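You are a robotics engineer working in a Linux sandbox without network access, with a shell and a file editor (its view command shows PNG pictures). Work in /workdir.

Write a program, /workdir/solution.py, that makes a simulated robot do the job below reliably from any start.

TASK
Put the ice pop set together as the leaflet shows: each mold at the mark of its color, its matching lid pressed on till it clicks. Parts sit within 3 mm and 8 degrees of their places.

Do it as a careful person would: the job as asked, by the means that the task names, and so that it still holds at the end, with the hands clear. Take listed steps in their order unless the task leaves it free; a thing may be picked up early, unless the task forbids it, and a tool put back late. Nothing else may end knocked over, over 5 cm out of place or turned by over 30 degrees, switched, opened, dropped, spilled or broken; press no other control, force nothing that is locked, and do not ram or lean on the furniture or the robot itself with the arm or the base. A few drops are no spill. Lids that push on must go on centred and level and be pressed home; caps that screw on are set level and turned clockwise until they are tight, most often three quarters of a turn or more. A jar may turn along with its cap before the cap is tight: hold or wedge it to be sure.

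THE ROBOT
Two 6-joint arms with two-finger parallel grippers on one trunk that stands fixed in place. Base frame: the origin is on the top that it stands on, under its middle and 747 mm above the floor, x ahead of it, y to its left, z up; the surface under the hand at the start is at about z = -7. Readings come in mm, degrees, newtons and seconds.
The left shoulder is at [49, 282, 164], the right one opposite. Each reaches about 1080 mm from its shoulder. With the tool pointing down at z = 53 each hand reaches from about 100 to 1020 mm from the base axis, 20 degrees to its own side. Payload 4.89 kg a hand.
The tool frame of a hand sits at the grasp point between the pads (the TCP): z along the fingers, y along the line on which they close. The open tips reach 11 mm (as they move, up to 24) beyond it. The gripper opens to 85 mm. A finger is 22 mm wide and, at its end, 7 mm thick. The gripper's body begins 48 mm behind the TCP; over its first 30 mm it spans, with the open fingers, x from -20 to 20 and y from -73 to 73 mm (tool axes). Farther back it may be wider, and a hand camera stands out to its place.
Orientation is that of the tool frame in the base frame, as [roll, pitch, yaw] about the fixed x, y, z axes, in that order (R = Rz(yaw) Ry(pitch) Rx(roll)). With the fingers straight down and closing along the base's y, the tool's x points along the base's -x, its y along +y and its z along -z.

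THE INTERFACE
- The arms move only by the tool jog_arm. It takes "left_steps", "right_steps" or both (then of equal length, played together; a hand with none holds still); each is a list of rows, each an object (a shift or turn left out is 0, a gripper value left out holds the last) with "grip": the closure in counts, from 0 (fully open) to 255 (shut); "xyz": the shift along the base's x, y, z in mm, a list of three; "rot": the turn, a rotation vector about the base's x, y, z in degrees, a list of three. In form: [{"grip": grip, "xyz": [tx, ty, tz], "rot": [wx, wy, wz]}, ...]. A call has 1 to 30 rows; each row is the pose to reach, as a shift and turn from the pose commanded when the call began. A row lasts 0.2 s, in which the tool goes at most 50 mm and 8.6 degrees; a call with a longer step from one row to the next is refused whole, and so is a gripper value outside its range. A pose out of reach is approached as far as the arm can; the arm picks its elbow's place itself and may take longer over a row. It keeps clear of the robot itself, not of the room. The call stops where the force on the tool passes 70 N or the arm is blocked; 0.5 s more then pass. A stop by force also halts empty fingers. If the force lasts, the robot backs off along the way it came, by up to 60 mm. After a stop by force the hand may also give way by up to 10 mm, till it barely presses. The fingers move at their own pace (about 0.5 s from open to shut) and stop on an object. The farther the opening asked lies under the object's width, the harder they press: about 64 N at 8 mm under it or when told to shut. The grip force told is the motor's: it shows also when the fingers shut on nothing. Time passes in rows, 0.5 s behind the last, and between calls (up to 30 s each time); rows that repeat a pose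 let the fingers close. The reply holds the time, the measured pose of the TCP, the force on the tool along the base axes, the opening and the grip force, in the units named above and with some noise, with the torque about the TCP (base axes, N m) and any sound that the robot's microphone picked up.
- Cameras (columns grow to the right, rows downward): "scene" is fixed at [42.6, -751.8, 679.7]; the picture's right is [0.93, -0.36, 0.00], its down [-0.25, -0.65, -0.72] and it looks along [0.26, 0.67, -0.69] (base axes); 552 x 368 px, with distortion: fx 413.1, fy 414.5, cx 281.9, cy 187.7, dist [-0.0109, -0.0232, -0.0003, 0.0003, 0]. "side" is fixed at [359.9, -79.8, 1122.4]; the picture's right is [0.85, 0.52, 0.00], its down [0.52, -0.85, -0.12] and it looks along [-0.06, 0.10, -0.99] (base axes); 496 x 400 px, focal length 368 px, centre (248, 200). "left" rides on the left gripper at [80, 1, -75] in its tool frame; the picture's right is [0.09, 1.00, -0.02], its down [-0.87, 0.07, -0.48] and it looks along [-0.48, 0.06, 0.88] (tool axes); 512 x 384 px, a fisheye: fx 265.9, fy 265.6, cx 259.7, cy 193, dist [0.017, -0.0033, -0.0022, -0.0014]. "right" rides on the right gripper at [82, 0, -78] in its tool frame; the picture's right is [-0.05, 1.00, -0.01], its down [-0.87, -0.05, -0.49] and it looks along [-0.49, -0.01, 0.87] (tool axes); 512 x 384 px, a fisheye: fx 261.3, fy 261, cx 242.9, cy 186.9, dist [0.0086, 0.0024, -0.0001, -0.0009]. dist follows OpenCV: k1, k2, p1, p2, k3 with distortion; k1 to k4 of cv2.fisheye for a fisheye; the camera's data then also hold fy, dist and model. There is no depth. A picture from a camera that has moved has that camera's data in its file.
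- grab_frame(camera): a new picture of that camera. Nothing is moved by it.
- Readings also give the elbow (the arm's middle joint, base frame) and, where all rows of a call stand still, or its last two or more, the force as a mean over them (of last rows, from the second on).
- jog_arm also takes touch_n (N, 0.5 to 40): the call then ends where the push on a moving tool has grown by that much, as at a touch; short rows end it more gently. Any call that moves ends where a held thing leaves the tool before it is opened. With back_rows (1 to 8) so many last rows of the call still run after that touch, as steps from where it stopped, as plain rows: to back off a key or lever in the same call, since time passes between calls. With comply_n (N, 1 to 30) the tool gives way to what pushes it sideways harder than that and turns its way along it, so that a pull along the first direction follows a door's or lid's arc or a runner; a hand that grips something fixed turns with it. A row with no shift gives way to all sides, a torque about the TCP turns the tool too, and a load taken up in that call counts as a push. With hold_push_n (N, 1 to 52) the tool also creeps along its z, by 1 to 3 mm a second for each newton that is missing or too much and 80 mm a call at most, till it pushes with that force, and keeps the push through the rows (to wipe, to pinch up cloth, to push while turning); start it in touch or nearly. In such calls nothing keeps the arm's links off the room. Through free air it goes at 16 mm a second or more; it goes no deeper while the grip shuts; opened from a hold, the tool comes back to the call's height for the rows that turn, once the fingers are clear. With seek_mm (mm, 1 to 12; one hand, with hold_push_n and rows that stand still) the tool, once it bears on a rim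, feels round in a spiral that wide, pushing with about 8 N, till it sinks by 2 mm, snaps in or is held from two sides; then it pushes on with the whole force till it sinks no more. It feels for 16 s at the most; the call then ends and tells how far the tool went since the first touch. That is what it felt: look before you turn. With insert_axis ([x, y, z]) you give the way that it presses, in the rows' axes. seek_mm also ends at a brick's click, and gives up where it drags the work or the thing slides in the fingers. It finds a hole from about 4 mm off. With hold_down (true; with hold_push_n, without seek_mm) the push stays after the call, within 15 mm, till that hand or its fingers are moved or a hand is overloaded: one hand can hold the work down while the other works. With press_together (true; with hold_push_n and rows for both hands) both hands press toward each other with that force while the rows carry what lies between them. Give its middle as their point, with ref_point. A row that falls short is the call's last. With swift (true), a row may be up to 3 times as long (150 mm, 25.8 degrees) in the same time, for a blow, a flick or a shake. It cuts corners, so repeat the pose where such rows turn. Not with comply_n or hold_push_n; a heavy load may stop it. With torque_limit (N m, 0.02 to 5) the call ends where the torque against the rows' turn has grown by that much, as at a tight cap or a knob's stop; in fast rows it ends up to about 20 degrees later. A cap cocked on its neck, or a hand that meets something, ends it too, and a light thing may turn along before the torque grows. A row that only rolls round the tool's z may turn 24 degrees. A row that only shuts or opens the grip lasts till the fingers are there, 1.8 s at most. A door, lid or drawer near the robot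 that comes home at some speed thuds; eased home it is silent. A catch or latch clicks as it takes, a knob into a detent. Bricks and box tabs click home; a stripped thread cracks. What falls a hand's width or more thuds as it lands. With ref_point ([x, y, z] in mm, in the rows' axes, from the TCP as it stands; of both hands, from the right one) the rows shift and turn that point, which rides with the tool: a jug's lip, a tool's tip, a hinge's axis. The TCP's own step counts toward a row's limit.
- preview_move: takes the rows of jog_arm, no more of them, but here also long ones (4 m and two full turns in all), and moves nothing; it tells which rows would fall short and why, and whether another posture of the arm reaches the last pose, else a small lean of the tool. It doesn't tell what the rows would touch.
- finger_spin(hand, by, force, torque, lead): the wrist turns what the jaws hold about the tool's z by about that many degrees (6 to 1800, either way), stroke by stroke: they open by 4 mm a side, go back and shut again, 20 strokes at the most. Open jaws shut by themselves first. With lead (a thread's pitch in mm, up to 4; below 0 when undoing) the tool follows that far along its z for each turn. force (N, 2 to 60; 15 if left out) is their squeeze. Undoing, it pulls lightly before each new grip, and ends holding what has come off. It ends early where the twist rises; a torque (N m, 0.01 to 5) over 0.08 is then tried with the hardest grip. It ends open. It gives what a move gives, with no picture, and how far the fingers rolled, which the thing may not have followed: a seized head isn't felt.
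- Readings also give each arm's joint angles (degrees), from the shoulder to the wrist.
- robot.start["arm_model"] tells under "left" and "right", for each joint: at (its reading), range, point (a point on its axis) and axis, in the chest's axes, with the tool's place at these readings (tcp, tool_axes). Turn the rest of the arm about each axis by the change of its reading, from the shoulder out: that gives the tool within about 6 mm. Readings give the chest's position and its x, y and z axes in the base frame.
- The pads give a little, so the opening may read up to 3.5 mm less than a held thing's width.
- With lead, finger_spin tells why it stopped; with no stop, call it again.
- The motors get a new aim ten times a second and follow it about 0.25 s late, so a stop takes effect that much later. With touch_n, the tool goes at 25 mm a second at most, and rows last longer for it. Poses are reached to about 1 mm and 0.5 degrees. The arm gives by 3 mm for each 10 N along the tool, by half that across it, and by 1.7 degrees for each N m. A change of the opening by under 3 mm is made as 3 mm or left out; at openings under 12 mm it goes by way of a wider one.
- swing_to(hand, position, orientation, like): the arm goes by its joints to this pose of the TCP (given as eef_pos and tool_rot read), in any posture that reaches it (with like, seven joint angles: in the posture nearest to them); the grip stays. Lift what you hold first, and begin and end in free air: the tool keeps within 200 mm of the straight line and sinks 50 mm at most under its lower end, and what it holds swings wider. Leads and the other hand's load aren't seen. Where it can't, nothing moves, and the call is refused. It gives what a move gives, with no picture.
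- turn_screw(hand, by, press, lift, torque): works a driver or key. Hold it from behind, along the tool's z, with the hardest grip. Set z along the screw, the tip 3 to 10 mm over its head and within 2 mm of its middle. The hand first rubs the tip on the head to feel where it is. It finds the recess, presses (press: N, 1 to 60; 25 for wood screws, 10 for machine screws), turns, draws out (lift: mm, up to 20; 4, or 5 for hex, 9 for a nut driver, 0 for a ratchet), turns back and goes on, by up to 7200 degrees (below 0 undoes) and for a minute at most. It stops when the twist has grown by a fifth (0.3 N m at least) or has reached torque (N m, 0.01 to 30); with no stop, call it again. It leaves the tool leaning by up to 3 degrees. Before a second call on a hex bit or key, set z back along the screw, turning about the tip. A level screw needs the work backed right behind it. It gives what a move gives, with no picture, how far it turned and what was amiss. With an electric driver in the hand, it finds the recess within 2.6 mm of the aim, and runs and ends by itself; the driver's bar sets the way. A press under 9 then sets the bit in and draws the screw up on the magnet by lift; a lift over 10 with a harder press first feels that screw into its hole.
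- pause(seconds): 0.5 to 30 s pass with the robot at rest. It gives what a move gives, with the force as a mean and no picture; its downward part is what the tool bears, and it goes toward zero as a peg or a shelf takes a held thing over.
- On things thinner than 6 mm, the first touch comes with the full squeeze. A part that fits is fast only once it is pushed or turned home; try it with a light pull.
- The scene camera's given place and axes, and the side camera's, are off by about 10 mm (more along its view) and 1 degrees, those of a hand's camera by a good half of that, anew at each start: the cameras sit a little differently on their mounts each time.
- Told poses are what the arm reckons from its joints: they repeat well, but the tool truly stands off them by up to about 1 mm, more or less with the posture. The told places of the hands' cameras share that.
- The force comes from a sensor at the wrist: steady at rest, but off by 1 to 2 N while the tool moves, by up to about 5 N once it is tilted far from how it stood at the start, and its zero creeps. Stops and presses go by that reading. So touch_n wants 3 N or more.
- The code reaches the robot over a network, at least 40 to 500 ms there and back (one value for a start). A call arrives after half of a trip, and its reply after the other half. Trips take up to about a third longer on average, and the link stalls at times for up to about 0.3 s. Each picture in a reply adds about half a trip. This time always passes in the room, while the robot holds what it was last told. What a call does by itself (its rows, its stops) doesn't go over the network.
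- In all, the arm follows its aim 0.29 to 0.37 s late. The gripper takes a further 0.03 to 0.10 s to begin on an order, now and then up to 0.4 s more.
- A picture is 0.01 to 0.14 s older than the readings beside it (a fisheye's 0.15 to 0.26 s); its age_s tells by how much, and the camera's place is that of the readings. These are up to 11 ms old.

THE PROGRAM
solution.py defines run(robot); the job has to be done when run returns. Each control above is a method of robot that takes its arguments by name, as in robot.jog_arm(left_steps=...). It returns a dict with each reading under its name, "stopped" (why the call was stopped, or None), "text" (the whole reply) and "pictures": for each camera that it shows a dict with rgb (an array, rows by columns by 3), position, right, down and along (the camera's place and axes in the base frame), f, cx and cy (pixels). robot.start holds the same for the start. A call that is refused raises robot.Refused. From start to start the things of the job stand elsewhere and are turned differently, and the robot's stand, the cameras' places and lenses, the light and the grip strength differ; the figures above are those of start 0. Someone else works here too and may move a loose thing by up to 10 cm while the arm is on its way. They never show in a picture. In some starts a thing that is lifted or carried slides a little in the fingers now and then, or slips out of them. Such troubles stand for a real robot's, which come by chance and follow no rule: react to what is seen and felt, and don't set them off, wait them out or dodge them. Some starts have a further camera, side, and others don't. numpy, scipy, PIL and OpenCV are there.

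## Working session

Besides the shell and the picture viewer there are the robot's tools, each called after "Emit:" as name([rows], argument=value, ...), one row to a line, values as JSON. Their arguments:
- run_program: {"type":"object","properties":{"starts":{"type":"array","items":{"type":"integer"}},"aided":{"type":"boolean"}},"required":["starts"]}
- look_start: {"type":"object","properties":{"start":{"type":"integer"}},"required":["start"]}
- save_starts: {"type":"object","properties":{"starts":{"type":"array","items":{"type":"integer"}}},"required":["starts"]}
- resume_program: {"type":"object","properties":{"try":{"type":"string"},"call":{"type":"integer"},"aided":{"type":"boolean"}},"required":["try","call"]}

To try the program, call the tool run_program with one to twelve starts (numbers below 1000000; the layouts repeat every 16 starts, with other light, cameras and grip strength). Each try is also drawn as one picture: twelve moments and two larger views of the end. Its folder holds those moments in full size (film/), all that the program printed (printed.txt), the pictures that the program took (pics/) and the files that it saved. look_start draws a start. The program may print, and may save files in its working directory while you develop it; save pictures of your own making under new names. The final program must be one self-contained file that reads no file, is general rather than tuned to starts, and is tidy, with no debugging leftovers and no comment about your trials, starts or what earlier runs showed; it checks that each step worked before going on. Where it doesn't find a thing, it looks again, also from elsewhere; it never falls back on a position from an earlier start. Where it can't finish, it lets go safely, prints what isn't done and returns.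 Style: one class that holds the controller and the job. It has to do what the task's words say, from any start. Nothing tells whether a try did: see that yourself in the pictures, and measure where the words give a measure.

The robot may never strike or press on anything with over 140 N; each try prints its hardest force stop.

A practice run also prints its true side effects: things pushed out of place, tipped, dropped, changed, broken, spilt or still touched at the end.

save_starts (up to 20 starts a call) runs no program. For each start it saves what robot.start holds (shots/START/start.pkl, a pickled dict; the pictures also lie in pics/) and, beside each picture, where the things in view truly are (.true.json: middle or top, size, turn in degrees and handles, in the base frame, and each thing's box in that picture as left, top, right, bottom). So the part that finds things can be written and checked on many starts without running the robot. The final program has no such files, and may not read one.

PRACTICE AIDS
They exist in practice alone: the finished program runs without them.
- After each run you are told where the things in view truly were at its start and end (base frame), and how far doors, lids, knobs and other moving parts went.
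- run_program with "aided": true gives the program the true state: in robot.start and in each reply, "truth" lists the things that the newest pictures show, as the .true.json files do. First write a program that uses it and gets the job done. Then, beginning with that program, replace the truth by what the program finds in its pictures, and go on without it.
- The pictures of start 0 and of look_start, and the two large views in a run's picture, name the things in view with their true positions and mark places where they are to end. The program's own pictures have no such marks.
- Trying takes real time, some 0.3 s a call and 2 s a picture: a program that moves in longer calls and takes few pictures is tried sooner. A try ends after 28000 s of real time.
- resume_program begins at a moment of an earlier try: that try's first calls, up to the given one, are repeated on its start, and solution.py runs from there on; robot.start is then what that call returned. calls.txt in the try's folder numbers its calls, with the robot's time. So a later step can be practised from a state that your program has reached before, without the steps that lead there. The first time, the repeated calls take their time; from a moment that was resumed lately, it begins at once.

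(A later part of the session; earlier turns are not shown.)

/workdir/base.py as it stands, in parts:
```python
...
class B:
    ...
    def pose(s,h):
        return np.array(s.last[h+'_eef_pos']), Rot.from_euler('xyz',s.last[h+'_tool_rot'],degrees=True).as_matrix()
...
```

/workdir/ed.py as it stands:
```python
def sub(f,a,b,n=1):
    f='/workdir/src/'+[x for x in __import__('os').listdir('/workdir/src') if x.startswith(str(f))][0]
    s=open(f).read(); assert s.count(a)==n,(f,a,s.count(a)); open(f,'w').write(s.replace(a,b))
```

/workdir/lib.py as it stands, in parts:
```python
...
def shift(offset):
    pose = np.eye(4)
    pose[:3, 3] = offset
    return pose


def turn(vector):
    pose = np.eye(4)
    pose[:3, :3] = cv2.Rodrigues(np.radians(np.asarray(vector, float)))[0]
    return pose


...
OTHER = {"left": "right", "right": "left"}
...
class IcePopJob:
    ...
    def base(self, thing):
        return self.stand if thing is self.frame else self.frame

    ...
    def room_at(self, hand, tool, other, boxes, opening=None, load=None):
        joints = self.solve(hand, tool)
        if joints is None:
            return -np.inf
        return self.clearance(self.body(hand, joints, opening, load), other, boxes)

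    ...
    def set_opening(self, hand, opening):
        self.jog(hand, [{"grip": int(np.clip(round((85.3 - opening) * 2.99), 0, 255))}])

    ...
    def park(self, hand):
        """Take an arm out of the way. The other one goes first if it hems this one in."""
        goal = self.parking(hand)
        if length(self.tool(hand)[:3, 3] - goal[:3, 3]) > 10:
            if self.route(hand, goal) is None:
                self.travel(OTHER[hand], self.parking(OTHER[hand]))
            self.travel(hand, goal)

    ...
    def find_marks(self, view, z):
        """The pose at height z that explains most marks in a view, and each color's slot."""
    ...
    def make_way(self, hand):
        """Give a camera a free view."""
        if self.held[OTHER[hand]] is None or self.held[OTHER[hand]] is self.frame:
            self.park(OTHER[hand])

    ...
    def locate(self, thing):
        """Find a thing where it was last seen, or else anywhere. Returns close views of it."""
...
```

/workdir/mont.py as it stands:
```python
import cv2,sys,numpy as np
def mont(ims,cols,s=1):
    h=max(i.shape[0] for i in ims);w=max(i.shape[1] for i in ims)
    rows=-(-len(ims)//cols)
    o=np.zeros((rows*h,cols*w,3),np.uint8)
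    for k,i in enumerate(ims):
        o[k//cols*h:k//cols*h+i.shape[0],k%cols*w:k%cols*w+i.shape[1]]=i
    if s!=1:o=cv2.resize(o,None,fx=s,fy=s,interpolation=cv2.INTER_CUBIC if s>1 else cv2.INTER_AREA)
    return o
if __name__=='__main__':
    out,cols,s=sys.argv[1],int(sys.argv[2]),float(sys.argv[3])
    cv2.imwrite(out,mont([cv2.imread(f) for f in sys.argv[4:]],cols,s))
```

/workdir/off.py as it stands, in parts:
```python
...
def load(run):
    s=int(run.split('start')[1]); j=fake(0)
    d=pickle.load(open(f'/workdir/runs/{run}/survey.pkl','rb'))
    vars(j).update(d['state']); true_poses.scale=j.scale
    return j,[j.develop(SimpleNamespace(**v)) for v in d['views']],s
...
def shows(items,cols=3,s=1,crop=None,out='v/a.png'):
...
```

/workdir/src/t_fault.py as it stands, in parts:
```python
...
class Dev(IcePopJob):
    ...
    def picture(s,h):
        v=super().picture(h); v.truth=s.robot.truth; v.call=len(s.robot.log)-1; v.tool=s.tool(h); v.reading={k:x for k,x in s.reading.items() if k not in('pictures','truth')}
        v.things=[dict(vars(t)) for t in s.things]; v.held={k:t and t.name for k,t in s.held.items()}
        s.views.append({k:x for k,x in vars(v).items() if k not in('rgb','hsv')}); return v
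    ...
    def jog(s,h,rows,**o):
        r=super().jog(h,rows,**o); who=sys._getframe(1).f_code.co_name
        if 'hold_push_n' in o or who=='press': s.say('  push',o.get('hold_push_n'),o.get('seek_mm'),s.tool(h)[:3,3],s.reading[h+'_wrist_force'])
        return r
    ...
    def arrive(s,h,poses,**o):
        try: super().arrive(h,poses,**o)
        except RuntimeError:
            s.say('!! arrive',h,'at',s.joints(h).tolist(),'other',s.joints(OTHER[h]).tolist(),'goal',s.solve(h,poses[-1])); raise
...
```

```bash
cd /workdir && cat build.sh src/dev.py src/t_job.py src/t_fault.py ed.py lg.sh off.py; ls; ls runs 2>/dev/null | tail -20
```

```text
#!/bin/bash
# build.sh [test file]: concatenates the sources
cd /workdir
if [ -n "$1" ]; then cat src/[1-8][0-9]_*.py src/dev.py src/$1 > solution.py; else cat src/[1-9][0-9]_*.py > solution.py; fi
cat src/[1-8][0-9]_*.py src/dev.py > lib.py
python3 -m py_compile solution.py


import pickle, time, traceback
np.set_printoptions(suppress=True, precision=2, linewidth=200)
def zxz(p): return np.r_[p[:3,3], np.degrees(np.arctan2(p[1,0],p[0,0])), np.degrees(np.arccos(np.clip(p[2,2],-1,1)))].round(1).tolist()
class Spy:
    def __init__(s, robot): s.r=robot; s.start=robot.start; s.Refused=robot.Refused; s.log=[('start',{},robot.start)]; s.truth=robot.start.get('truth')
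    def __getattr__(s, name):
        def call(**kw):
            try: r=getattr(s.r,name)(**kw)
            except s.Refused as e: s.log.append((name,kw,str(e))); raise
            s.log.append(name); s.truth=r.get('truth') or s.truth
            return r
        return call
    def save(s): pickle.dump(s.log,open('log.pkl','wb'))
KINDS={'drying block':('block',29),'ice pop mold':('mold',43),'stick lid':('lid',48.3),'ice pop stand':('stand',35.75),'mold frame':('frame',0.15),'ice pop set leaflet':('leaflet',0)}
def true_poses(truth):
    sc=[t['size'][0]/{'ice pop stand':252,'mold frame':242}[t['name']] for t in truth if t['name'] in('ice pop stand','mold frame')]
    if sc: true_poses.scale=np.mean(sc)
    return [(KINDS[t['name']][0], shift(t['centre'])@turn(t['yaw']*Z)@turn(t['tilt']*X)@shift(-KINDS[t['name']][1]*true_poses.scale*Z)) for t in truth if t['name'] in KINDS]
def draw(j,v,items,sc=1):
    im=cv2.resize(np.ascontiguousarray(v.raw[...,::-1]),None,fx=sc,fy=sc,interpolation=cv2.INTER_CUBIC)
    for pieces,pose,col in items:
        pts=apply(pose,outline(pieces,apply(inverse(pose),v.pose[:3,3]),2.5)[0])
        for p in project(v,pts):
            cv2.circle(im,tuple(((p+.5)*sc-.5).round().astype(int).tolist()),0,col,-1)
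    return im
def draw_world(j,v,sc=1): return draw(j,v,[(j.pieces(t),t.pose,(255,0,255)) for t in j.things if t.pose is not None],sc)
import sys
class Dev(IcePopJob):
    views=[]; out=open('log.txt','w')
    def say(s,*a): print(len(s.robot.log)-1,*a,file=s.out,flush=True)
    def picture(s,h):
        v=super().picture(h); v.truth=s.robot.truth; v.call=len(s.robot.log)-1; v.tool=s.tool(h); v.reading={k:x for k,x in s.reading.items() if k not in('pictures','truth')}
        v.things=[dict(vars(t)) for t in s.things]; v.held={k:t and t.name for k,t in s.held.items()}
        s.views.append({k:x for k,x in vars(v).items() if k not in('rgb','hsv')}); return v
    def take_reading(s,r):
        if r.get('heard') or (r.get('stopped') and 'as was asked' not in r['stopped']): s.say('!!',r.get('heard'),r.get('stopped'),r['left_wrist_force'],r['right_wrist_force'])
        super().take_reading(r)
    def jog(s,h,rows,**o):
        r=super().jog(h,rows,**o); who=sys._getframe(1).f_code.co_name
        if 'hold_push_n' in o or who=='press': s.say('  push',o.get('hold_push_n'),o.get('seek_mm'),s.tool(h)[:3,3],s.reading[h+'_wrist_force'])
        return r
    def follow(s,h,poses,**o):
        r=super().follow(h,poses,**o)
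        if r: s.say('  touch',sys._getframe(1).f_code.co_name,o,difference(poses[-1],s.tool(h))[0].round(1))
        return r
    def arrive(s,h,poses,**o):
        try: super().arrive(h,poses,**o)
        except RuntimeError:
            s.say('!! arrive',h,'at',s.joints(h).tolist(),'other',s.joints(OTHER[h]).tolist(),'goal',s.solve(h,poses[-1])); raise
    def route(s,h,goal):
        r=super().route(h,goal)
        if r is None: s.say('!! noway',sys._getframe(1).f_code.co_name,h,'at',s.joints(h).tolist(),'other',s.joints(OTHER[h]).tolist(),'goal',s.solve(h,goal))
        return r
    def fit(s,t,guess,views,*a):
        f=super().fit(t,guess,views,*a); who=sys._getframe(1).f_code.co_name
        if who in('spot','notice','sight_marks'): return f
        m=shift(s.middle(t)); d=difference(guess@m,f.pose@m); e=''
        if s.robot.truth:
            c=[q@turn(a*Z)@m for k,q in true_poses(s.robot.truth) if k==t.kind for a in(0,180)]
            if c: e=min((difference(q,f.pose@m) for q in c),key=lambda d:length(d[0])+length(d[1])); e='err %.1f %.1f'%(length(e[0]),length(e[1]))
        s.say('  fit',who,t.name,'score %.2f seen %.2f moved %.1f %.1f'%(f.score,f.seen,length(d[0]),length(d[1])),e)
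        return f
def wrap(name):
    def f(s,*a,**k):
        s.say(name,*[x if isinstance(x,str) else getattr(x,'name','') for x in a])
        try: r=getattr(IcePopJob,name)(s,*a,**k)
        except RuntimeError as e: s.say('!! error in',name,e); raise
        if name=='take': s.say('  width %.1f want %.1f cost %.1f'%(s.opening(a[0]),a[2].width,a[2].cost),s.reading[a[0]+'_grasp_force'],s.reading[a[0]+'_wrist_force'])
        if name=='finish' and not all(t.seated for t in s.things if t is s.now): s.say('!! not seated'); print('not seated',s.now.name)
        return r
    setattr(Dev,name,f)
for n in 'locate inspect sweep pick take hand_over lay_down set_in nudge try_pull finish'.split(): wrap(n)
def home(s,t): s.now=t; s.say('==',t.name); IcePopJob.bring_home(s,t)
Dev.bring_home=home
def run(robot):
    j=Dev(Spy(robot))
    if j.robot.truth: true_poses(j.robot.truth)
    try: j.run()
    except Exception: traceback.print_exc()
    j.say('cpu',time.process_time())
    pickle.dump(dict(views=j.views,state={k:x for k,x in vars(j).items() if k not in('robot',)}),open('survey.pkl','wb'))
import sys
class Dev(IcePopJob):
    views=[]; out=open('log.txt','w')
    def say(s,*a): print(len(s.robot.log)-1,*a,file=s.out,flush=True)
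    def picture(s,h):
        v=super().picture(h); v.truth=s.robot.truth; v.call=len(s.robot.log)-1; v.tool=s.tool(h); v.reading={k:x for k,x in s.reading.items() if k not in('pictures','truth')}
        v.things=[dict(vars(t)) for t in s.things]; v.held={k:t and t.name for k,t in s.held.items()}
        s.views.append({k:x for k,x in vars(v).items() if k not in('rgb','hsv')}); return v
    def take_reading(s,r):
        if r.get('heard') or (r.get('stopped') and 'as was asked' not in r['stopped']): s.say('!!',r.get('heard'),r.get('stopped'),r['left_wrist_force'],r['right_wrist_force'])
        super().take_reading(r)
    def jog(s,h,rows,**o):
        r=super().jog(h,rows,**o); who=sys._getframe(1).f_code.co_name
        if 'hold_push_n' in o or who=='press': s.say('  push',o.get('hold_push_n'),o.get('seek_mm'),s.tool(h)[:3,3],s.reading[h+'_wrist_force'])
        return r
    def follow(s,h,poses,**o):
        r=super().follow(h,poses,**o)
        if r: s.say('  touch',sys._getframe(1).f_code.co_name,o,difference(poses[-1],s.tool(h))[0].round(1))
        return r
    def arrive(s,h,poses,**o):
        try: super().arrive(h,poses,**o)
        except RuntimeError:
            s.say('!! arrive',h,'at',s.joints(h).tolist(),'other',s.joints(OTHER[h]).tolist(),'goal',s.solve(h,poses[-1])); raise
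    def route(s,h,goal):
        r=super().route(h,goal)
        if r is None: s.say('!! noway',sys._getframe(1).f_code.co_name,h,'at',s.joints(h).tolist(),'other',s.joints(OTHER[h]).tolist(),'goal',s.solve(h,goal))
        return r
    def fit(s,t,guess,views,*a):
        f=super().fit(t,guess,views,*a); who=sys._getframe(1).f_code.co_name
        if who in('spot','notice','sight_marks'): return f
        m=shift(s.middle(t)); d=difference(guess@m,f.pose@m); e=''
        if s.robot.truth:
            c=[q@turn(a*Z)@m for k,q in true_poses(s.robot.truth) if k==t.kind for a in(0,180)]
            if c: e=min((difference(q,f.pose@m) for q in c),key=lambda d:length(d[0])+length(d[1])); e='err %.1f %.1f'%(length(e[0]),length(e[1]))
        s.say('  fit',who,t.name,'score %.2f seen %.2f moved %.1f %.1f'%(f.score,f.seen,length(d[0]),length(d[1])),e)
        return f
def wrap(name):
    def f(s,*a,**k):
        s.say(name,*[x if isinstance(x,str) else getattr(x,'name','') for x in a])
        try: r=getattr(IcePopJob,name)(s,*a,**k)
        except RuntimeError as e: s.say('!! error in',name,e); raise
        if name=='take': s.say('  width %.1f want %.1f cost %.1f'%(s.opening(a[0]),a[2].width,a[2].cost),s.reading[a[0]+'_grasp_force'],s.reading[a[0]+'_wrist_force'])
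        if name=='finish' and not all(t.seated for t in s.things if t is s.now): s.say('!! not seated'); print('not seated',s.now.name)
        return r
    setattr(Dev,name,f)
for n in 'locate inspect sweep pick take hand_over lay_down set_in nudge try_pull finish'.split(): wrap(n)
def home(s,t): s.now=t; s.say('==',t.name); IcePopJob.bring_home(s,t)
Dev.bring_home=home
class Fault(Dev):
    done=set()
    def once(s,*k):
        if k in s.done: return False
        s.done.add(k); s.say('!! inject',*k); return True
    def take_reading(s,r):
        if getattr(s,'now',None) is s.parts['lid','purple']: r=dict(r,heard=None)
        super().take_reading(r)
    def press(s,h):
        if s.now.name=='blue lid' and s.once('nopress'): return
        super().press(h)
    def choices(s,t):
        if t.pose[2,2]<.5 and t.color!='purple' and s.once('nudge',t.kind): return iter(())
        return super().choices(t)
    def sight_seat(s,h,seat):
        off={'green mold':(0,0,0),'yellow mold':(25,20,0),'red mold':(-30,-25,20),'yellow lid':(0,0,0),'orange lid':(20,15,0),'red lid':(-15,-25,0),'green lid':(8,0,0),'white frame':(15,10,0)}.get(s.now.name)
        if off and s.once('drop',s.now.name):
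            s.follow(h,[shift(off)@s.tool(h)]); s.robot.jog_arm(**{h+'_steps':[{'grip':int((85.3-s.opening(h)-10)*3)}]*3})
            s.robot.jog_arm(**{h+'_steps':[{'xyz':[0,0,20]}]}); s.set_opening(h,0)
        return super().sight_seat(h,seat)
def run(robot):
    j=Fault(Spy(robot))
    if j.robot.truth: true_poses(j.robot.truth)
    try: j.run()
    except Exception: traceback.print_exc()
    j.say('cpu',time.process_time())
    pickle.dump(dict(views=j.views,state={k:x for k,x in vars(j).items() if k not in('robot',)}),open('survey.pkl','wb'))
def sub(f,a,b,n=1):
    f='/workdir/src/'+[x for x in __import__('os').listdir('/workdir/src') if x.startswith(str(f))][0]
    s=open(f).read(); assert s.count(a)==n,(f,a,s.count(a)); open(f,'w').write(s.replace(a,b))
#!/bin/bash
# lg.sh run "thing": that thing's part of the log
awk -v t="$2" '$2=="==" {on=index($0,t)} on' /workdir/runs/$1/log.txt | grep -v -E ' (inspect|take|locate) ' | cut -c1-${3:-170}
from lib import *
import glob,json,truth
def fake(s):
    st=pickle.load(open(f'/workdir/shots/{s}/start.pkl','rb'))
    return IcePopJob(SimpleNamespace(start=st,Refused=Exception))
def load(run):
    s=int(run.split('start')[1]); j=fake(0)
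    d=pickle.load(open(f'/workdir/runs/{run}/survey.pkl','rb'))
    vars(j).update(d['state']); true_poses.scale=j.scale
    return j,[j.develop(SimpleNamespace(**v)) for v in d['views']],s
RUNS=['006_start%d'%k for k in (0,1,18,3,4,5,8,12)]+['008_start%d'%k for k in (7,9,13,14)]
WALLS={0:(12,612),1:(1.5,564),2:(-11,614),3:(-8,590),4:(-9.5,686),5:(-1,654),7:(-1.5,570),8:(-.5,604),9:(-12,648),12:(3,714),13:(-2,560),14:(-4.5,556)}
def world(s):
    j=fake(s); tr=truth.things(s); T=true_poses(tr); j.scale=true_poses.scale; j.surveyed=True
    cols={'mold':list(COLORS),'lid':list(COLORS)}
    for (k,p),t in zip(T,tr):
        if k in cols:
            if k=='lid' and t['tilt']>109: p=p@turn(90*Z)
            j.parts[k,cols[k].pop()].pose=p
        else: getattr(j,k).pose=p
        if k=='stand': j.table=p[2,3]
        if k=='leaflet': lf=t
    q=j.leaflet.pose@shift([0,-lf['size'][1]/2-8,0]); q[2,3]=j.table; j.leaflet.pose=q@turn(55*X)
    yaw,off=WALLS.get(s%16,(lf['yaw']+90,q[1,3]+580))
    j.bounds['left']=(np.array([330,off,0]),turn(yaw*Z)[:3,1]); j.bounds['far']=(apply(q,[0,220,0]),q[:3,1])
    return j
LAYOUTS=[0,1,18,3,4,5,6,7,8,9,10,11,12,13,14,15]
from mont import mont
def show(run,calls,cols=3,s=1,out='v/a.png',crop=None):
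    j,vs,_=load(run); ims=[]
    for c in calls:
        v=vs[c] if c<0 else min(vs,key=lambda v:abs(v.call-c))
        ts=[SimpleNamespace(**t) for t in v.things]; j.leaflet=ts[3]
        im=draw(j,v,[(j.pieces(t),t.pose,(255,0,255)) for t in ts if t.pose is not None],s)
        if crop: im=im[crop[1]*s:crop[3]*s,crop[0]*s:crop[2]*s].copy()
        cv2.putText(im,'%d %s'%(v.call,v.hand),(3,14),0,.5,(0,255,255)); ims.append(im)
    cv2.imwrite(out,mont(ims,cols))
def at(run,call):
    j,vs,_=load(run); k=int(np.argmin([abs(v.call-call) for v in vs])); v=vs[k]
    for t,d in zip(j.things,v.things): vars(t).update(d)
    j.held={h:n and [t for t in j.things if t.name==n][0] for h,n in v.held.items()}
    j.reading=getattr(v,'reading',j.reading)
    return j,vs[:k+1]
if __name__=='__main__':
    import sys; show(sys.argv[1],[int(a) for a in sys.argv[2:]])
def terr(j,t,pose,v):
    c=[q@turn(a*Z)@shift(j.middle(t)) for k,q in true_poses(v.truth) if k==t.kind for a in(0,180)]
    e=min((difference(q,pose@shift(j.middle(t))) for q in c),key=lambda d:length(d[0])+length(d[1]))
    return '%s %s'%((e[0]@pose[:3,:3]).round(1),(e[1]@pose[:3,:3]).round(1))
def gaps(j,arm,other,boxes):
    links = np.r_[arm.fore, arm.head] + [0, 0, 0, 8]
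    outer = np.r_[links, arm.gripper]
    moving = np.r_[outer, arm.upper]
    d=dict(box=box_gap(moving, boxes), trunk=sphere_gap(outer, TRUNK), other=sphere_gap(moving, other.whole),
                   self1=sphere_gap(np.r_[arm.head, arm.gripper], np.r_[arm.foot, arm.upper]),
                   self2=sphere_gap(arm.gripper, arm.fore),
                   table=5 * (outer[:, 2] - outer[:, 3] - j.table).min(),
                   **{k:((point - outer[:, :3]) @ outward - outer[:, 3]).min() for k,(point, outward) in j.bounds.items()})
    return {k:round(float(v)) for k,v in d.items() if v<70}
def put(j,h,tool):
    j.reading=dict(j.reading)
    j.reading[h+'_tool_rot']=Rotation.from_matrix(tool[:3,:3]).as_euler('xyz',degrees=True); j.reading[h+'_eef_pos']=tool[:3,3]
    j.reading[h+'_joint angles']=np.insert(j.solve(h,tool),2,0)
import re
_c={}
def at(run,call):
    if run not in _c: _c.clear(); _c[run]=load(run)
    j,vs,_=_c[run]; k=int(np.argmin([abs(v.call-call) for v in vs])); v=vs[k]
    for t,d in zip(j.things,v.things): vars(t).update(d)
    j.held={h:n and [t for t in j.things if t.name==n][0] for h,n in v.held.items()}
    j.reading=getattr(v,'reading',j.reading)
    return j,vs[:k+1]
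def named(j,n): return [t for t in j.things if t.name==n][0]
def err(j,t,pose,v):
    c=[q@turn(a*Z)@shift(j.middle(t)) for k,q in true_poses(v.truth) if k==t.kind for a in(0,180)]
    if not c: return np.array([np.nan]*2)
    e=min((difference(q,pose@shift(j.middle(t))) for q in c),key=lambda d:length(d[0])+length(d[1]))
    return np.array([length(e[0]),length(e[1])])
def shows(items,cols=3,s=1,crop=None,out='v/a.png'):
    ims=[]
    for r,c in items:
        j,vs=at(r,c); v=vs[-1]
        im=draw(j,v,[(j.pieces(t),t.pose,(255,0,255)) for t in j.things if t.pose is not None],s)
        if crop: im=im[crop[1]*s:crop[3]*s,crop[0]*s:crop[2]*s].copy()
        cv2.putText(im,'%s %d %s'%(r[9:],v.call,v.hand),(3,14),0,.5,(0,255,255)); ims.append(im)
    cv2.imwrite(out,mont(ims,cols))
__pycache__
a.py
b.py
base.py
build.sh
cal0.py
cam.py
det_test.py
ed.py
geo.py
lg.sh
lib.py
mont.py
off.py
pics
plan_test.py
runs
shots
solution.py
src
start0
truth.py
v
vs.py
013_start1
013_start13
013_start18
013_start5
013_start6
013_start7
013_start9
014_start20
014_start24
014_start26
014_start27
014_start28
014_start30
014_start31
014_start5
014_start6
015_start22
015_start27
015_start30
015_start46
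```

```bash
cd /workdir && awk '$1>=290 && $1<=335' runs/015_start30/log.txt | cut -c1-220; echo; awk '$1>=780 && $1<=815' runs/015_start22/log.txt | cut -c1-220; python3 - <<'E'
from off import *
j,vs,_=load('015_start30')
print([(v.call,v.hand) for v in vs if 300<v.call<325])
j,vs,_=load('015_start22')
print([(v.call,v.hand) for v in vs if 785<v.call<810])
E
```

```text
290   fit measure_held green mold score 0.96 seen 0.90 moved 1.1 0.4 err 0.9 0.8
290 set_in right 
297   fit sight_seat white frame score 0.98 seen 0.78 moved 0.1 0.2 err 0.8 0.3
297   fit sight_seat white frame score 1.00 seen 0.96 moved 0.6 0.2 err 1.3 0.3
297   fit sight_seat white frame score 0.99 seen 0.95 moved 0.6 0.0 err 1.3 0.3
297   fit measure_held green mold score 0.98 seen 0.77 moved 1.0 0.4 err 1.1 0.9
305   touch set_in {'step': 2, 'touch_n': 5} [-0.  -0.  14.2]
306   push 12 4 [260.7  27.5 113. ] [-1.4, 1.6, 9.5]
307 locate white frame
307 inspect white frame left 
313 sweep left
322 !! error in locate the white frame isn't found
322 !! error in set_in the white frame isn't found
322 set_in right 
330   fit sight_seat white frame score 0.93 seen 0.81 moved 0.9 0.8 err 0.4 0.1
330   fit sight_seat white frame score 1.00 seen 0.95 moved 0.6 0.7 err 1.4 0.1
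330   fit sight_seat white frame score 0.97 seen 0.95 moved 0.5 0.7 err 1.3 0.2
330   fit measure_held green mold score 1.00 seen 0.83 moved 6.3 0.4 err 1.5 0.8

786   fit sight_seat white frame score 0.96 seen 0.56 moved 0.4 0.4 err 1.4 0.5
786   fit sight_seat white frame score 0.88 seen 0.83 moved 0.9 0.3 err 1.5 0.3
786   fit sight_seat white frame score 0.90 seen 0.84 moved 0.9 0.2 err 1.5 0.3
786   fit measure_held red lid score 0.47 seen 0.66 moved 2.6 2.2 err 10.3 15.1
786   fit measure_held red lid score 0.43 seen 0.66 moved 6.0 0.7 err 11.1 12.9
786   fit measure_held red lid score 0.44 seen 0.64 moved 7.1 1.2 err 6.2 12.0
786   fit measure_held red lid score 0.36 seen 0.66 moved 7.2 0.8 err 11.5 12.6
786   fit measure_held red lid score 0.21 seen 0.70 moved 1.9 2.2 err 10.2 17.9
786   fit measure_held red lid score 0.22 seen 0.68 moved 2.2 1.9 err 10.5 17.6
786   fit measure_held red lid score 0.40 seen 0.67 moved 0.6 1.5 err 5.1 26.6
786   fit measure_held red lid score 0.48 seen 0.62 moved 4.3 4.6 err 8.3 5.7
786   fit measure_held red lid score 0.39 seen 0.66 moved 2.0 2.3 err 3.3 35.7
786   fit measure_held red lid score 0.37 seen 0.75 moved 5.9 1.1 err 10.3 13.0
786   fit measure_held red lid score 0.46 seen 0.69 moved 5.3 1.0 err 1.1 54.0
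786   fit measure_held red lid score 0.19 seen 0.68 moved 2.4 0.2 err 19.4 27.2
790   touch set_in {'step': 6, 'touch_n': 5} [-0.  -0.1 21.3]
791 locate white frame
791 inspect white frame left 
797 sweep left
797 !! noway look left at [67.3, -11.2, 111.2, 101.9, 97.7, 74.3] other [43.9, -2.4, 110.7, 115.1, 87.1, -28.2] goal [27.58 25.67 59.25 44.35 71.24 20.6 ]
797 !! noway look left at [67.3, -11.2, 111.2, 101.9, 97.7, 74.3] other [43.9, -2.4, 110.7, 115.1, 87.1, -28.2] goal [  6.44 -10.24 103.68  68.66  52.4   52.88]
806 !! error in locate the white frame isn't found
806 !! error in set_in the white frame isn't found
806 set_in right 
813   fit sight_seat white frame score 0.97 seen 0.56 moved 1.0 0.3 err 1.1 0.5
813   fit sight_seat white frame score 0.87 seen 0.83 moved 1.4 0.6 err 0.7 0.8
813   fit sight_seat white frame score 0.90 seen 0.84 moved 1.5 0.4 err 0.8 0.7
813   fit measure_held red lid score 0.73 seen 0.66 moved 2.5 4.3 err 7.2 15.6
813   fit measure_held red lid score 0.73 seen 0.65 moved 9.4 3.7 err 7.8 15.0
813   fit measure_held red lid score 0.72 seen 0.63 moved 4.3 6.8 err 4.0 18.0
813   fit measure_held red lid score 0.66 seen 0.66 moved 10.0 2.0 err 8.7 13.2
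813   fit measure_held red lid score 0.23 seen 0.69 moved 0.1 1.4 err 9.9 15.4
813   fit measure_held red lid score 0.19 seen 0.70 moved 0.5 1.1 err 10.2 14.8
813   fit measure_held red lid score 0.82 seen 0.67 moved 1.7 0.8 err 4.2 22.5
813   fit measure_held red lid score 0.71 seen 0.64 moved 7.1 6.0 err 7.1 5.3
813   fit measure_held red lid score 0.72 seen 0.67 moved 2.0 6.5 err 2.4 29.7
813   fit measure_held red lid score 0.51 seen 0.66 moved 9.1 7.7 err 8.8 6.1
813   fit measure_held red lid score 0.61 seen 0.76 moved 4.0 0.8 err 1.1 52.0
813   fit measure_held red lid score 0.34 seen 0.68 moved 5.6 3.4 err 23.6 25.4
[(310, 'left'), (313, 'left'), (316, 'left'), (319, 'left'), (322, 'left')]
[(786, 'right'), (794, 'left'), (797, 'left'), (800, 'left'), (803, 'left'), (806, 'left')]
```

```bash
cd /workdir && python3 - <<'E'
from off import *
shows([('015_start30',310),('015_start30',313),('015_start30',316),('015_start22',794),('015_start22',797),('015_start22',800),('015_start22',784),('015_start22',786),('015_start22',811)])
E
awk '$1>=755 && $1<=786' runs/015_start22/log.txt | cut -c1-220 | head -30;  awk '$1>=814 && $1<=900' runs/015_start22/log.txt | cut -c1-220 | head -40
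```

```text
756 !! snap stopped in row 10 (left hand): the force on the tool changed by as much as was asked; the commanded pose now lies on the row's line, as far along as the tool got [-0.5, 1.5, -0.2] [-0.2, -1.3, 1.5]
756   touch set_in {'step': 2, 'touch_n': 5} [ 0.5 -0.2  9.1]
756 finish left
759 == red lid
759 locate red lid
759 inspect red lid right 
766 pick red lid
771   fit pick red lid score 0.95 seen 1.00 moved 1.0 0.0 err 1.5 0.3
771 take right red lid  
776   width 21.6 want 23.7 cost 14.8 83.9 [-0.5, -1.6, 0.9]
779   fit measure_held red lid score 0.61 seen 0.63 moved 4.2 1.1 err 4.7 1.3
779   fit measure_held red lid score 0.67 seen 0.63 moved 6.5 1.9 err 7.3 2.0
779   fit measure_held red lid score 0.41 seen 0.60 moved 7.9 2.3 err 1.2 2.3
779   fit measure_held red lid score 0.69 seen 0.62 moved 5.9 1.7 err 6.2 1.8
779   fit measure_held red lid score 0.19 seen 0.65 moved 1.8 1.1 err 4.1 10.6
779   fit measure_held red lid score 0.20 seen 0.64 moved 1.3 0.8 err 3.6 10.2
779   fit measure_held red lid score 0.47 seen 0.67 moved 5.2 1.2 err 1.9 13.2
779   fit measure_held red lid score 0.73 seen 0.62 moved 0.8 1.3 err 4.9 13.2
779   fit measure_held red lid score 0.39 seen 0.68 moved 4.0 3.4 err 3.6 28.4
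779   fit measure_held red lid score 0.54 seen 0.62 moved 2.6 4.7 err 6.1 20.2
779   fit measure_held red lid score 0.35 seen 0.76 moved 2.1 3.0 err 10.2 43.0
779   fit measure_held red lid score 0.54 seen 0.72 moved 5.4 1.1 err 10.3 41.0
779 set_in right 
786   fit sight_seat white frame score 0.96 seen 0.56 moved 0.4 0.4 err 1.4 0.5
786   fit sight_seat white frame score 0.88 seen 0.83 moved 0.9 0.3 err 1.5 0.3
786   fit sight_seat white frame score 0.90 seen 0.84 moved 0.9 0.2 err 1.5 0.3
786   fit measure_held red lid score 0.47 seen 0.66 moved 2.6 2.2 err 10.3 15.1
786   fit measure_held red lid score 0.43 seen 0.66 moved 6.0 0.7 err 11.1 12.9
786   fit measure_held red lid score 0.44 seen 0.64 moved 7.1 1.2 err 6.2 12.0
786   fit measure_held red lid score 0.36 seen 0.66 moved 7.2 0.8 err 11.5 12.6
821   touch set_in {'step': 2, 'touch_n': 5} [0.2 0.4 8.9]
821 finish right
824 !! not seated
824 locate red lid
824 inspect red lid left 
831 pick red lid
835   fit pick red lid score 0.83 seen 1.00 moved 1.6 1.9 err 2.3 1.8
835 take left red lid  
840   width 12.0 want 11.9 cost 0.0 88.0 [-0.7, 1.4, 4.8]
840 finish left
841 !! snap None [-1.9, 1.2, 16.1] [-0.4, -1.3, 0.5]
841   push 15 None [308.6  22.7 124.8] [-1.9, 1.2, 16.1]
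842   push None None [308.5  23.  125. ] [0.3, 0.7, 6.1]
843   push None None [308.1  23.6 125.2] [-0.5, 0.7, 1.5]
846 cpu 85.069580145
```

View /workdir/v/a.png

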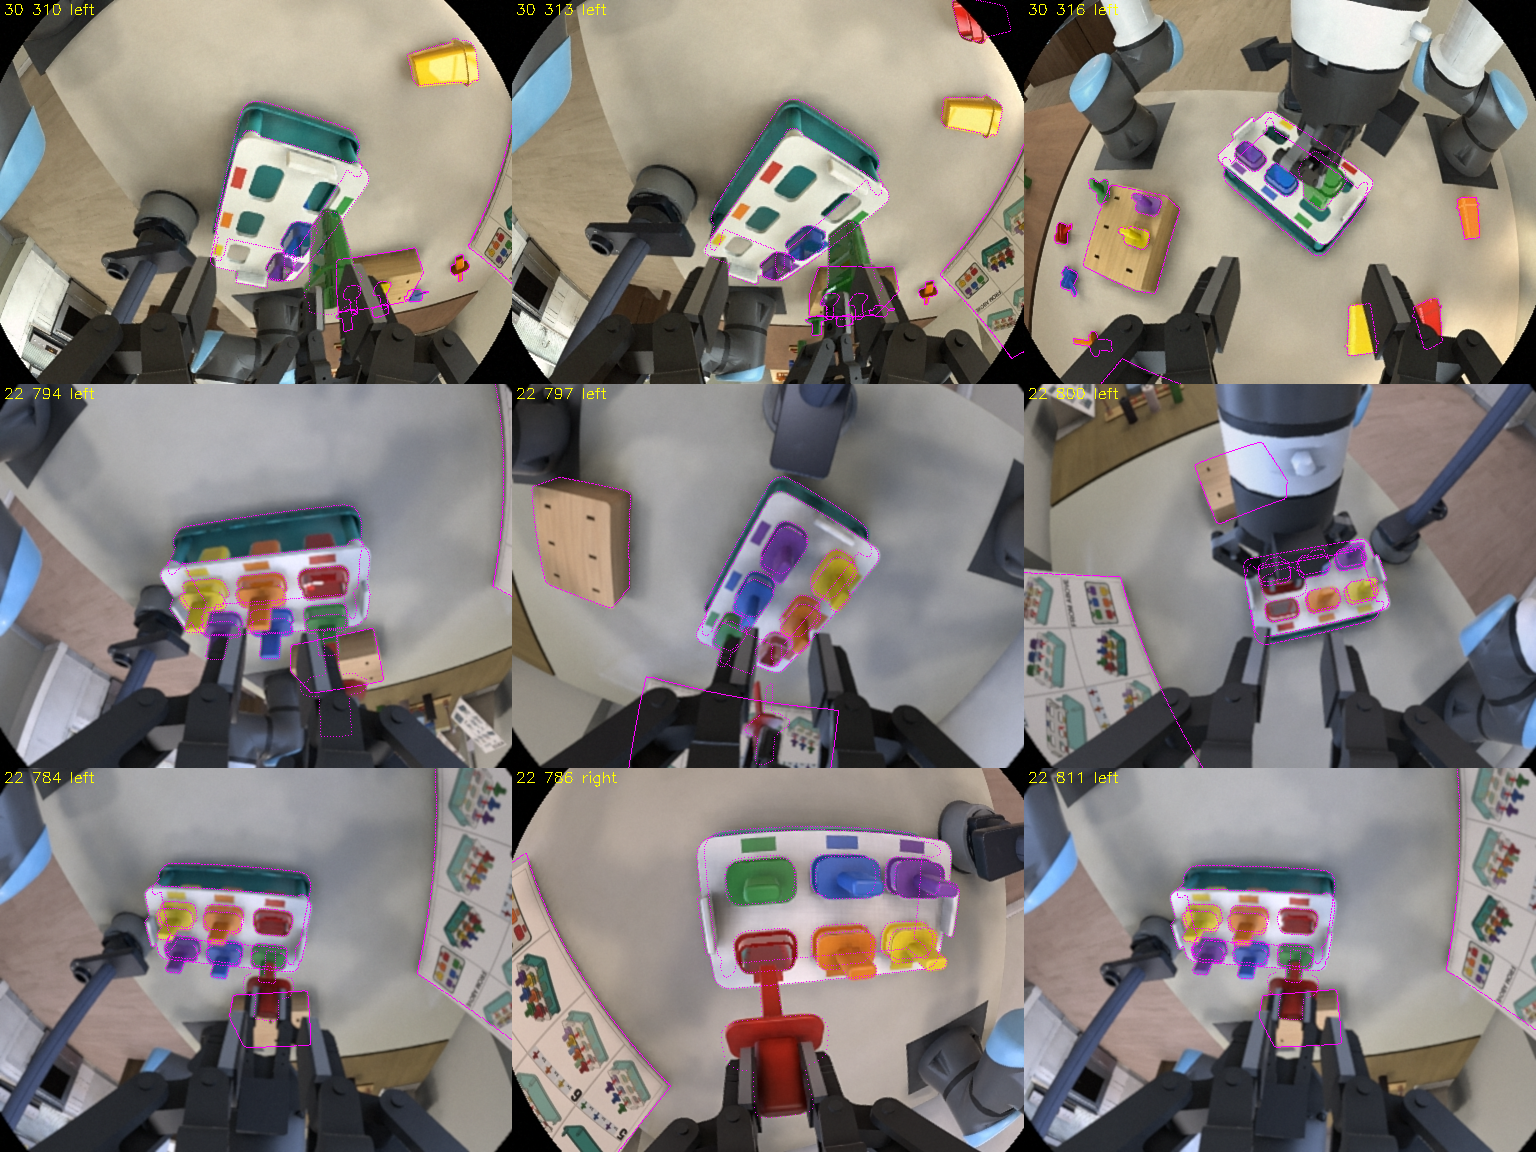

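```bash
cd /workdir && awk '$1>=636 && $1<=690' runs/015_start30/log.txt | cut -c1-200 | head -70; python3 - <<'E'
from off import *
j,vs,_=load('015_start30')
L=[v.call for v in vs if 636<v.call<690]
print(L)
shows([('015_start30',c) for c in L[:6]])
E
```

```text
636 == green lid
636 locate green lid
636 inspect green lid right 
643 pick green lid
649   fit pick green lid score 0.95 seen 1.00 moved 0.6 0.3 err 1.8 3.7
649 take left green lid  
654   width 12.0 want 11.8 cost 0.0 78.6 [-0.9, 0.0, 0.8]
657   fit measure_held green lid score 0.03 seen 0.49 moved 1.9 0.4 err 30.5 5.6
657   fit measure_held green lid score 0.36 seen 0.57 moved 4.7 1.5 err 19.8 5.7
657   fit measure_held green lid score 0.26 seen 0.57 moved 1.0 0.5 err 31.9 5.3
657   fit measure_held green lid score 0.03 seen 0.39 moved 1.2 0.2 err 33.2 5.7
657   fit measure_held green lid score 0.05 seen 0.45 moved 0.9 0.4 err 31.1 16.8
657   fit measure_held green lid score 0.24 seen 0.57 moved 6.0 0.9 err 29.8 5.5
657   fit measure_held green lid score 0.02 seen 0.49 moved 0.3 1.0 err 31.8 12.8
657   fit measure_held green lid score 0.05 seen 0.43 moved 0.9 0.2 err 31.7 12.9
657   fit measure_held green lid score 0.02 seen 0.55 moved 0.9 0.5 err 33.0 25.7
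657   fit measure_held green lid score 0.06 seen 0.44 moved 0.9 0.2 err 33.2 25.3
657   fit measure_held green lid score 0.04 seen 0.62 moved 1.2 0.5 err 35.6 40.4
657   fit measure_held green lid score 0.10 seen 0.36 moved 0.9 0.3 err 35.9 40.1
657 !! error in pick the green lid isn't seen in the left hand
657 set_in left 
663   fit sight_seat white frame score 0.92 seen 0.73 moved 1.8 0.3 err 1.1 0.1
663   fit sight_seat white frame score 0.99 seen 0.70 moved 0.3 0.2 err 0.5 0.3
663   fit sight_seat white frame score 0.96 seen 0.72 moved 0.2 0.0 err 0.7 0.2
663   fit measure_held green lid score 0.08 seen 0.68 moved 3.7 0.5 err 34.5 4.3
663   fit measure_held green lid score 0.11 seen 0.72 moved 2.4 5.6 err 21.5 6.4
663   fit measure_held green lid score 0.15 seen 0.65 moved 2.3 3.8 err 37.1 6.1
663   fit measure_held green lid score 0.01 seen 0.64 moved 1.2 0.2 err 33.1 4.0
663   fit measure_held green lid score 0.15 seen 0.72 moved 6.9 3.2 err 34.0 15.3
663   fit measure_held green lid score 0.11 seen 0.65 moved 2.1 3.5 err 31.9 8.0
663   fit measure_held green lid score 0.12 seen 0.65 moved 3.2 1.1 err 35.2 14.1
663   fit measure_held green lid score 0.07 seen 0.64 moved 2.5 1.5 err 33.7 13.6
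663   fit measure_held green lid score 0.04 seen 0.67 moved 3.0 3.3 err 32.6 22.5
663   fit measure_held green lid score 0.13 seen 0.70 moved 1.3 1.2 err 33.7 26.0
663   fit measure_held green lid score 0.05 seen 0.73 moved 3.4 2.7 err 37.5 37.9
663   fit measure_held green lid score 0.02 seen 0.70 moved 1.1 0.7 err 35.3 40.4
663 !! error in set_in the green lid isn't seen in the left hand
663 set_in left 
670   fit sight_seat white frame score 0.93 seen 0.74 moved 1.5 0.5 err 1.2 0.4
670   fit sight_seat white frame score 0.99 seen 0.70 moved 0.3 0.2 err 0.5 0.3
670   fit sight_seat white frame score 0.95 seen 0.75 moved 0.1 0.0 err 0.6 0.2
670   fit measure_held green lid score 0.04 seen 0.63 moved 3.8 0.6 err 33.7 4.2
670   fit measure_held green lid score 0.13 seen 0.64 moved 1.2 5.1 err 22.5 6.6
670   fit measure_held green lid score 0.16 seen 0.62 moved 2.3 6.8 err 37.1 7.8
670   fit measure_held green lid score 0.01 seen 0.69 moved 0.7 1.0 err 32.7 4.0
670   fit measure_held green lid score 0.13 seen 0.69 moved 5.9 0.6 err 33.4 14.9
670   fit measure_held green lid score 0.12 seen 0.70 moved 2.4 5.4 err 31.7 8.9
670   fit measure_held green lid score 0.18 seen 0.64 moved 3.2 1.2 err 34.3 13.7
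670   fit measure_held green lid score 0.06 seen 0.67 moved 2.4 1.7 err 33.4 14.3
670   fit measure_held green lid score 0.09 seen 0.72 moved 2.1 6.8 err 33.5 18.6
670   fit measure_held green lid score 0.09 seen 0.64 moved 1.0 0.6 err 33.9 24.9
670   fit measure_held green lid score 0.08 seen 0.73 moved 4.5 1.3 err 35.8 38.8
670   fit measure_held green lid score 0.01 seen 0.69 moved 1.9 0.9 err 33.4 39.3
670 !! error in set_in the green lid isn't seen in the left hand
670 lay_down left
673   touch lay_down {'step': 5, 'touch_n': 4} [-0.5 -0.  33.7]
675 locate green lid
675 inspect green lid left 
681 inspect green lid left 
687 pick green lid
[640, 643, 649, 657, 661, 663, 668, 670, 678, 681, 684, 687]
```

View /workdir/v/a.png

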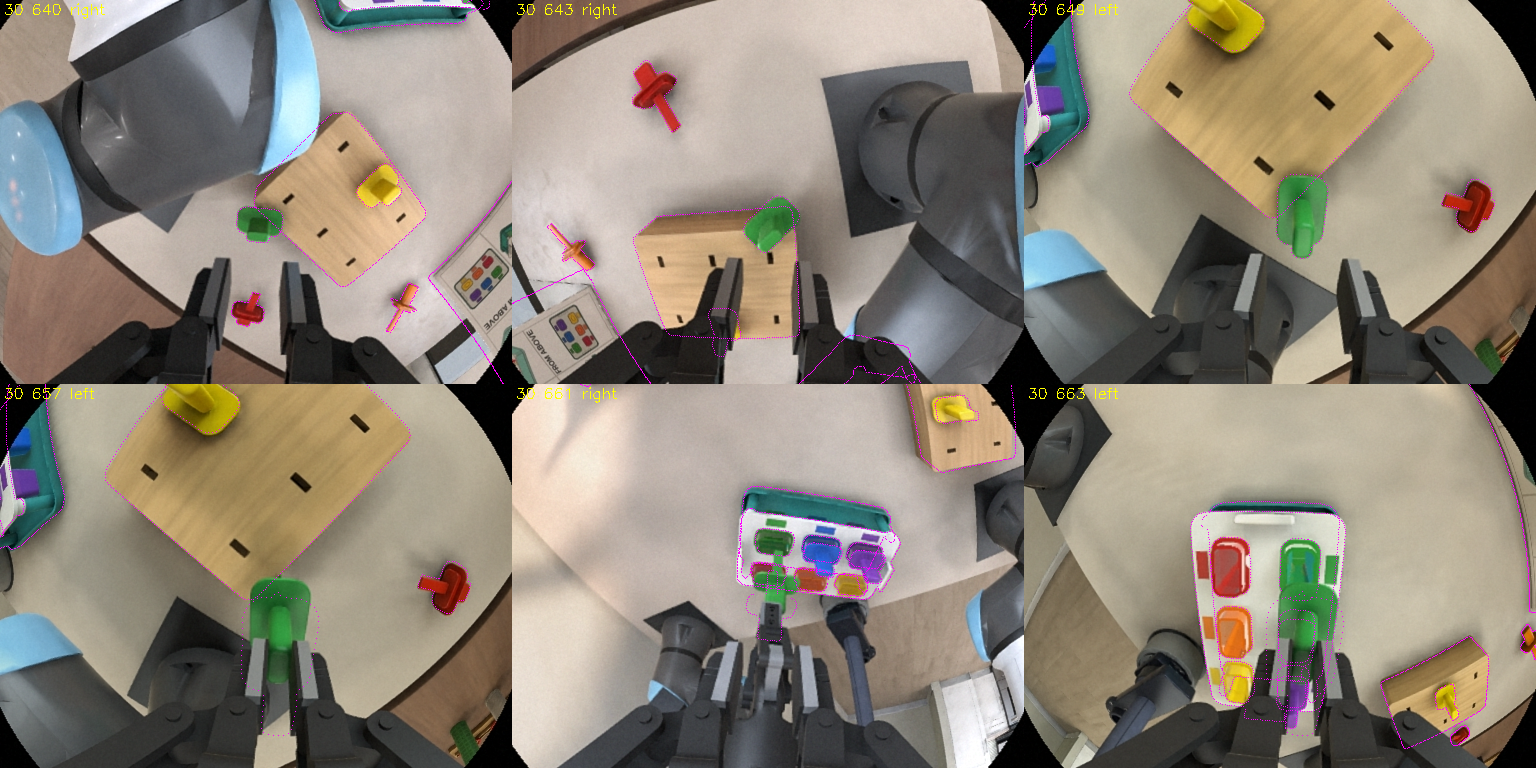

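```bash
cd /workdir && python3 - <<'E'
from ed import sub
sub(10,'''SLIPS = ([np.eye(4), shift(9 * Z), shift(9 * X), shift(-9 * X), turn(11 * X), turn(-11 * X)]
         + [turn(angle * Y) for angle in (12, -12, 25, -25, 40, -40)])''','''SLIPS = ([shift(offset) for offset in (0 * Z, 9 * Z, 9 * X, -9 * X, 19 * Z, 30 * Z)]
         + [turn(angle * X) for angle in (11, -11)]
         + [turn(angle * Y) for angle in (12, -12, 25, -25, 40, -40)])''')
sub(40,'''    def make_way(self, hand):
        """Give a camera a free view."""
        if self.held[OTHER[hand]] is None or self.held[OTHER[hand]] is self.frame:
            self.park(OTHER[hand])

''','')
sub(40,'self.make_way(hand)','self.park(OTHER[hand])',2)
sub(40,'''                guesses = [self.find_marks(view, thing.pose[2, 3])[0] for view in views]
''','''                guesses = [thing.pose] + [self.find_marks(view, thing.pose[2, 3])[0] for view in views]
''')
sub(60,'''            self.locate(self.base(thing))
            raise RuntimeError(f"the {thing.name} hasn't gone in")''','''            if thing is self.frame:
                self.locate(self.stand)
            raise RuntimeError(f"the {thing.name} hasn't gone in")''')
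sub(30,'''                if all(self.room_at(hand, tool, other, boxes) > 15 for other in others))''','''                if all(self.room_at(hand, tool, other, boxes, WIDE_OPEN) > 15 for other in others))''')
sub(30,'''                self.arrive(hand, poses)
                return self.picture(hand)''','''                self.arrive(hand, poses)
                self.set_opening(hand, WIDE_OPEN)
                return self.picture(hand)''')
sub(10,'''RELEASE = 12.0   # the fingers open by this much to let go
''','''RELEASE = 12.0   # the fingers open by this much to let go
WIDE_OPEN = 85.3
''')
sub(20,'''        self.jog(hand, [{"grip": int(np.clip(round((85.3 - opening) * 2.99), 0, 255))}])''','''        self.jog(hand, [{"grip": int(np.clip(round(255 * (1 - opening / WIDE_OPEN)), 0, 255))}])''')
E
grep -n "self.base(" src/*.py; ./build.sh t_fault.py
```

```text
src/60_hand.py:127:        thing, base = self.held[hand], self.base(self.held[hand])
src/60_hand.py:211:            base = self.base(thing)
```

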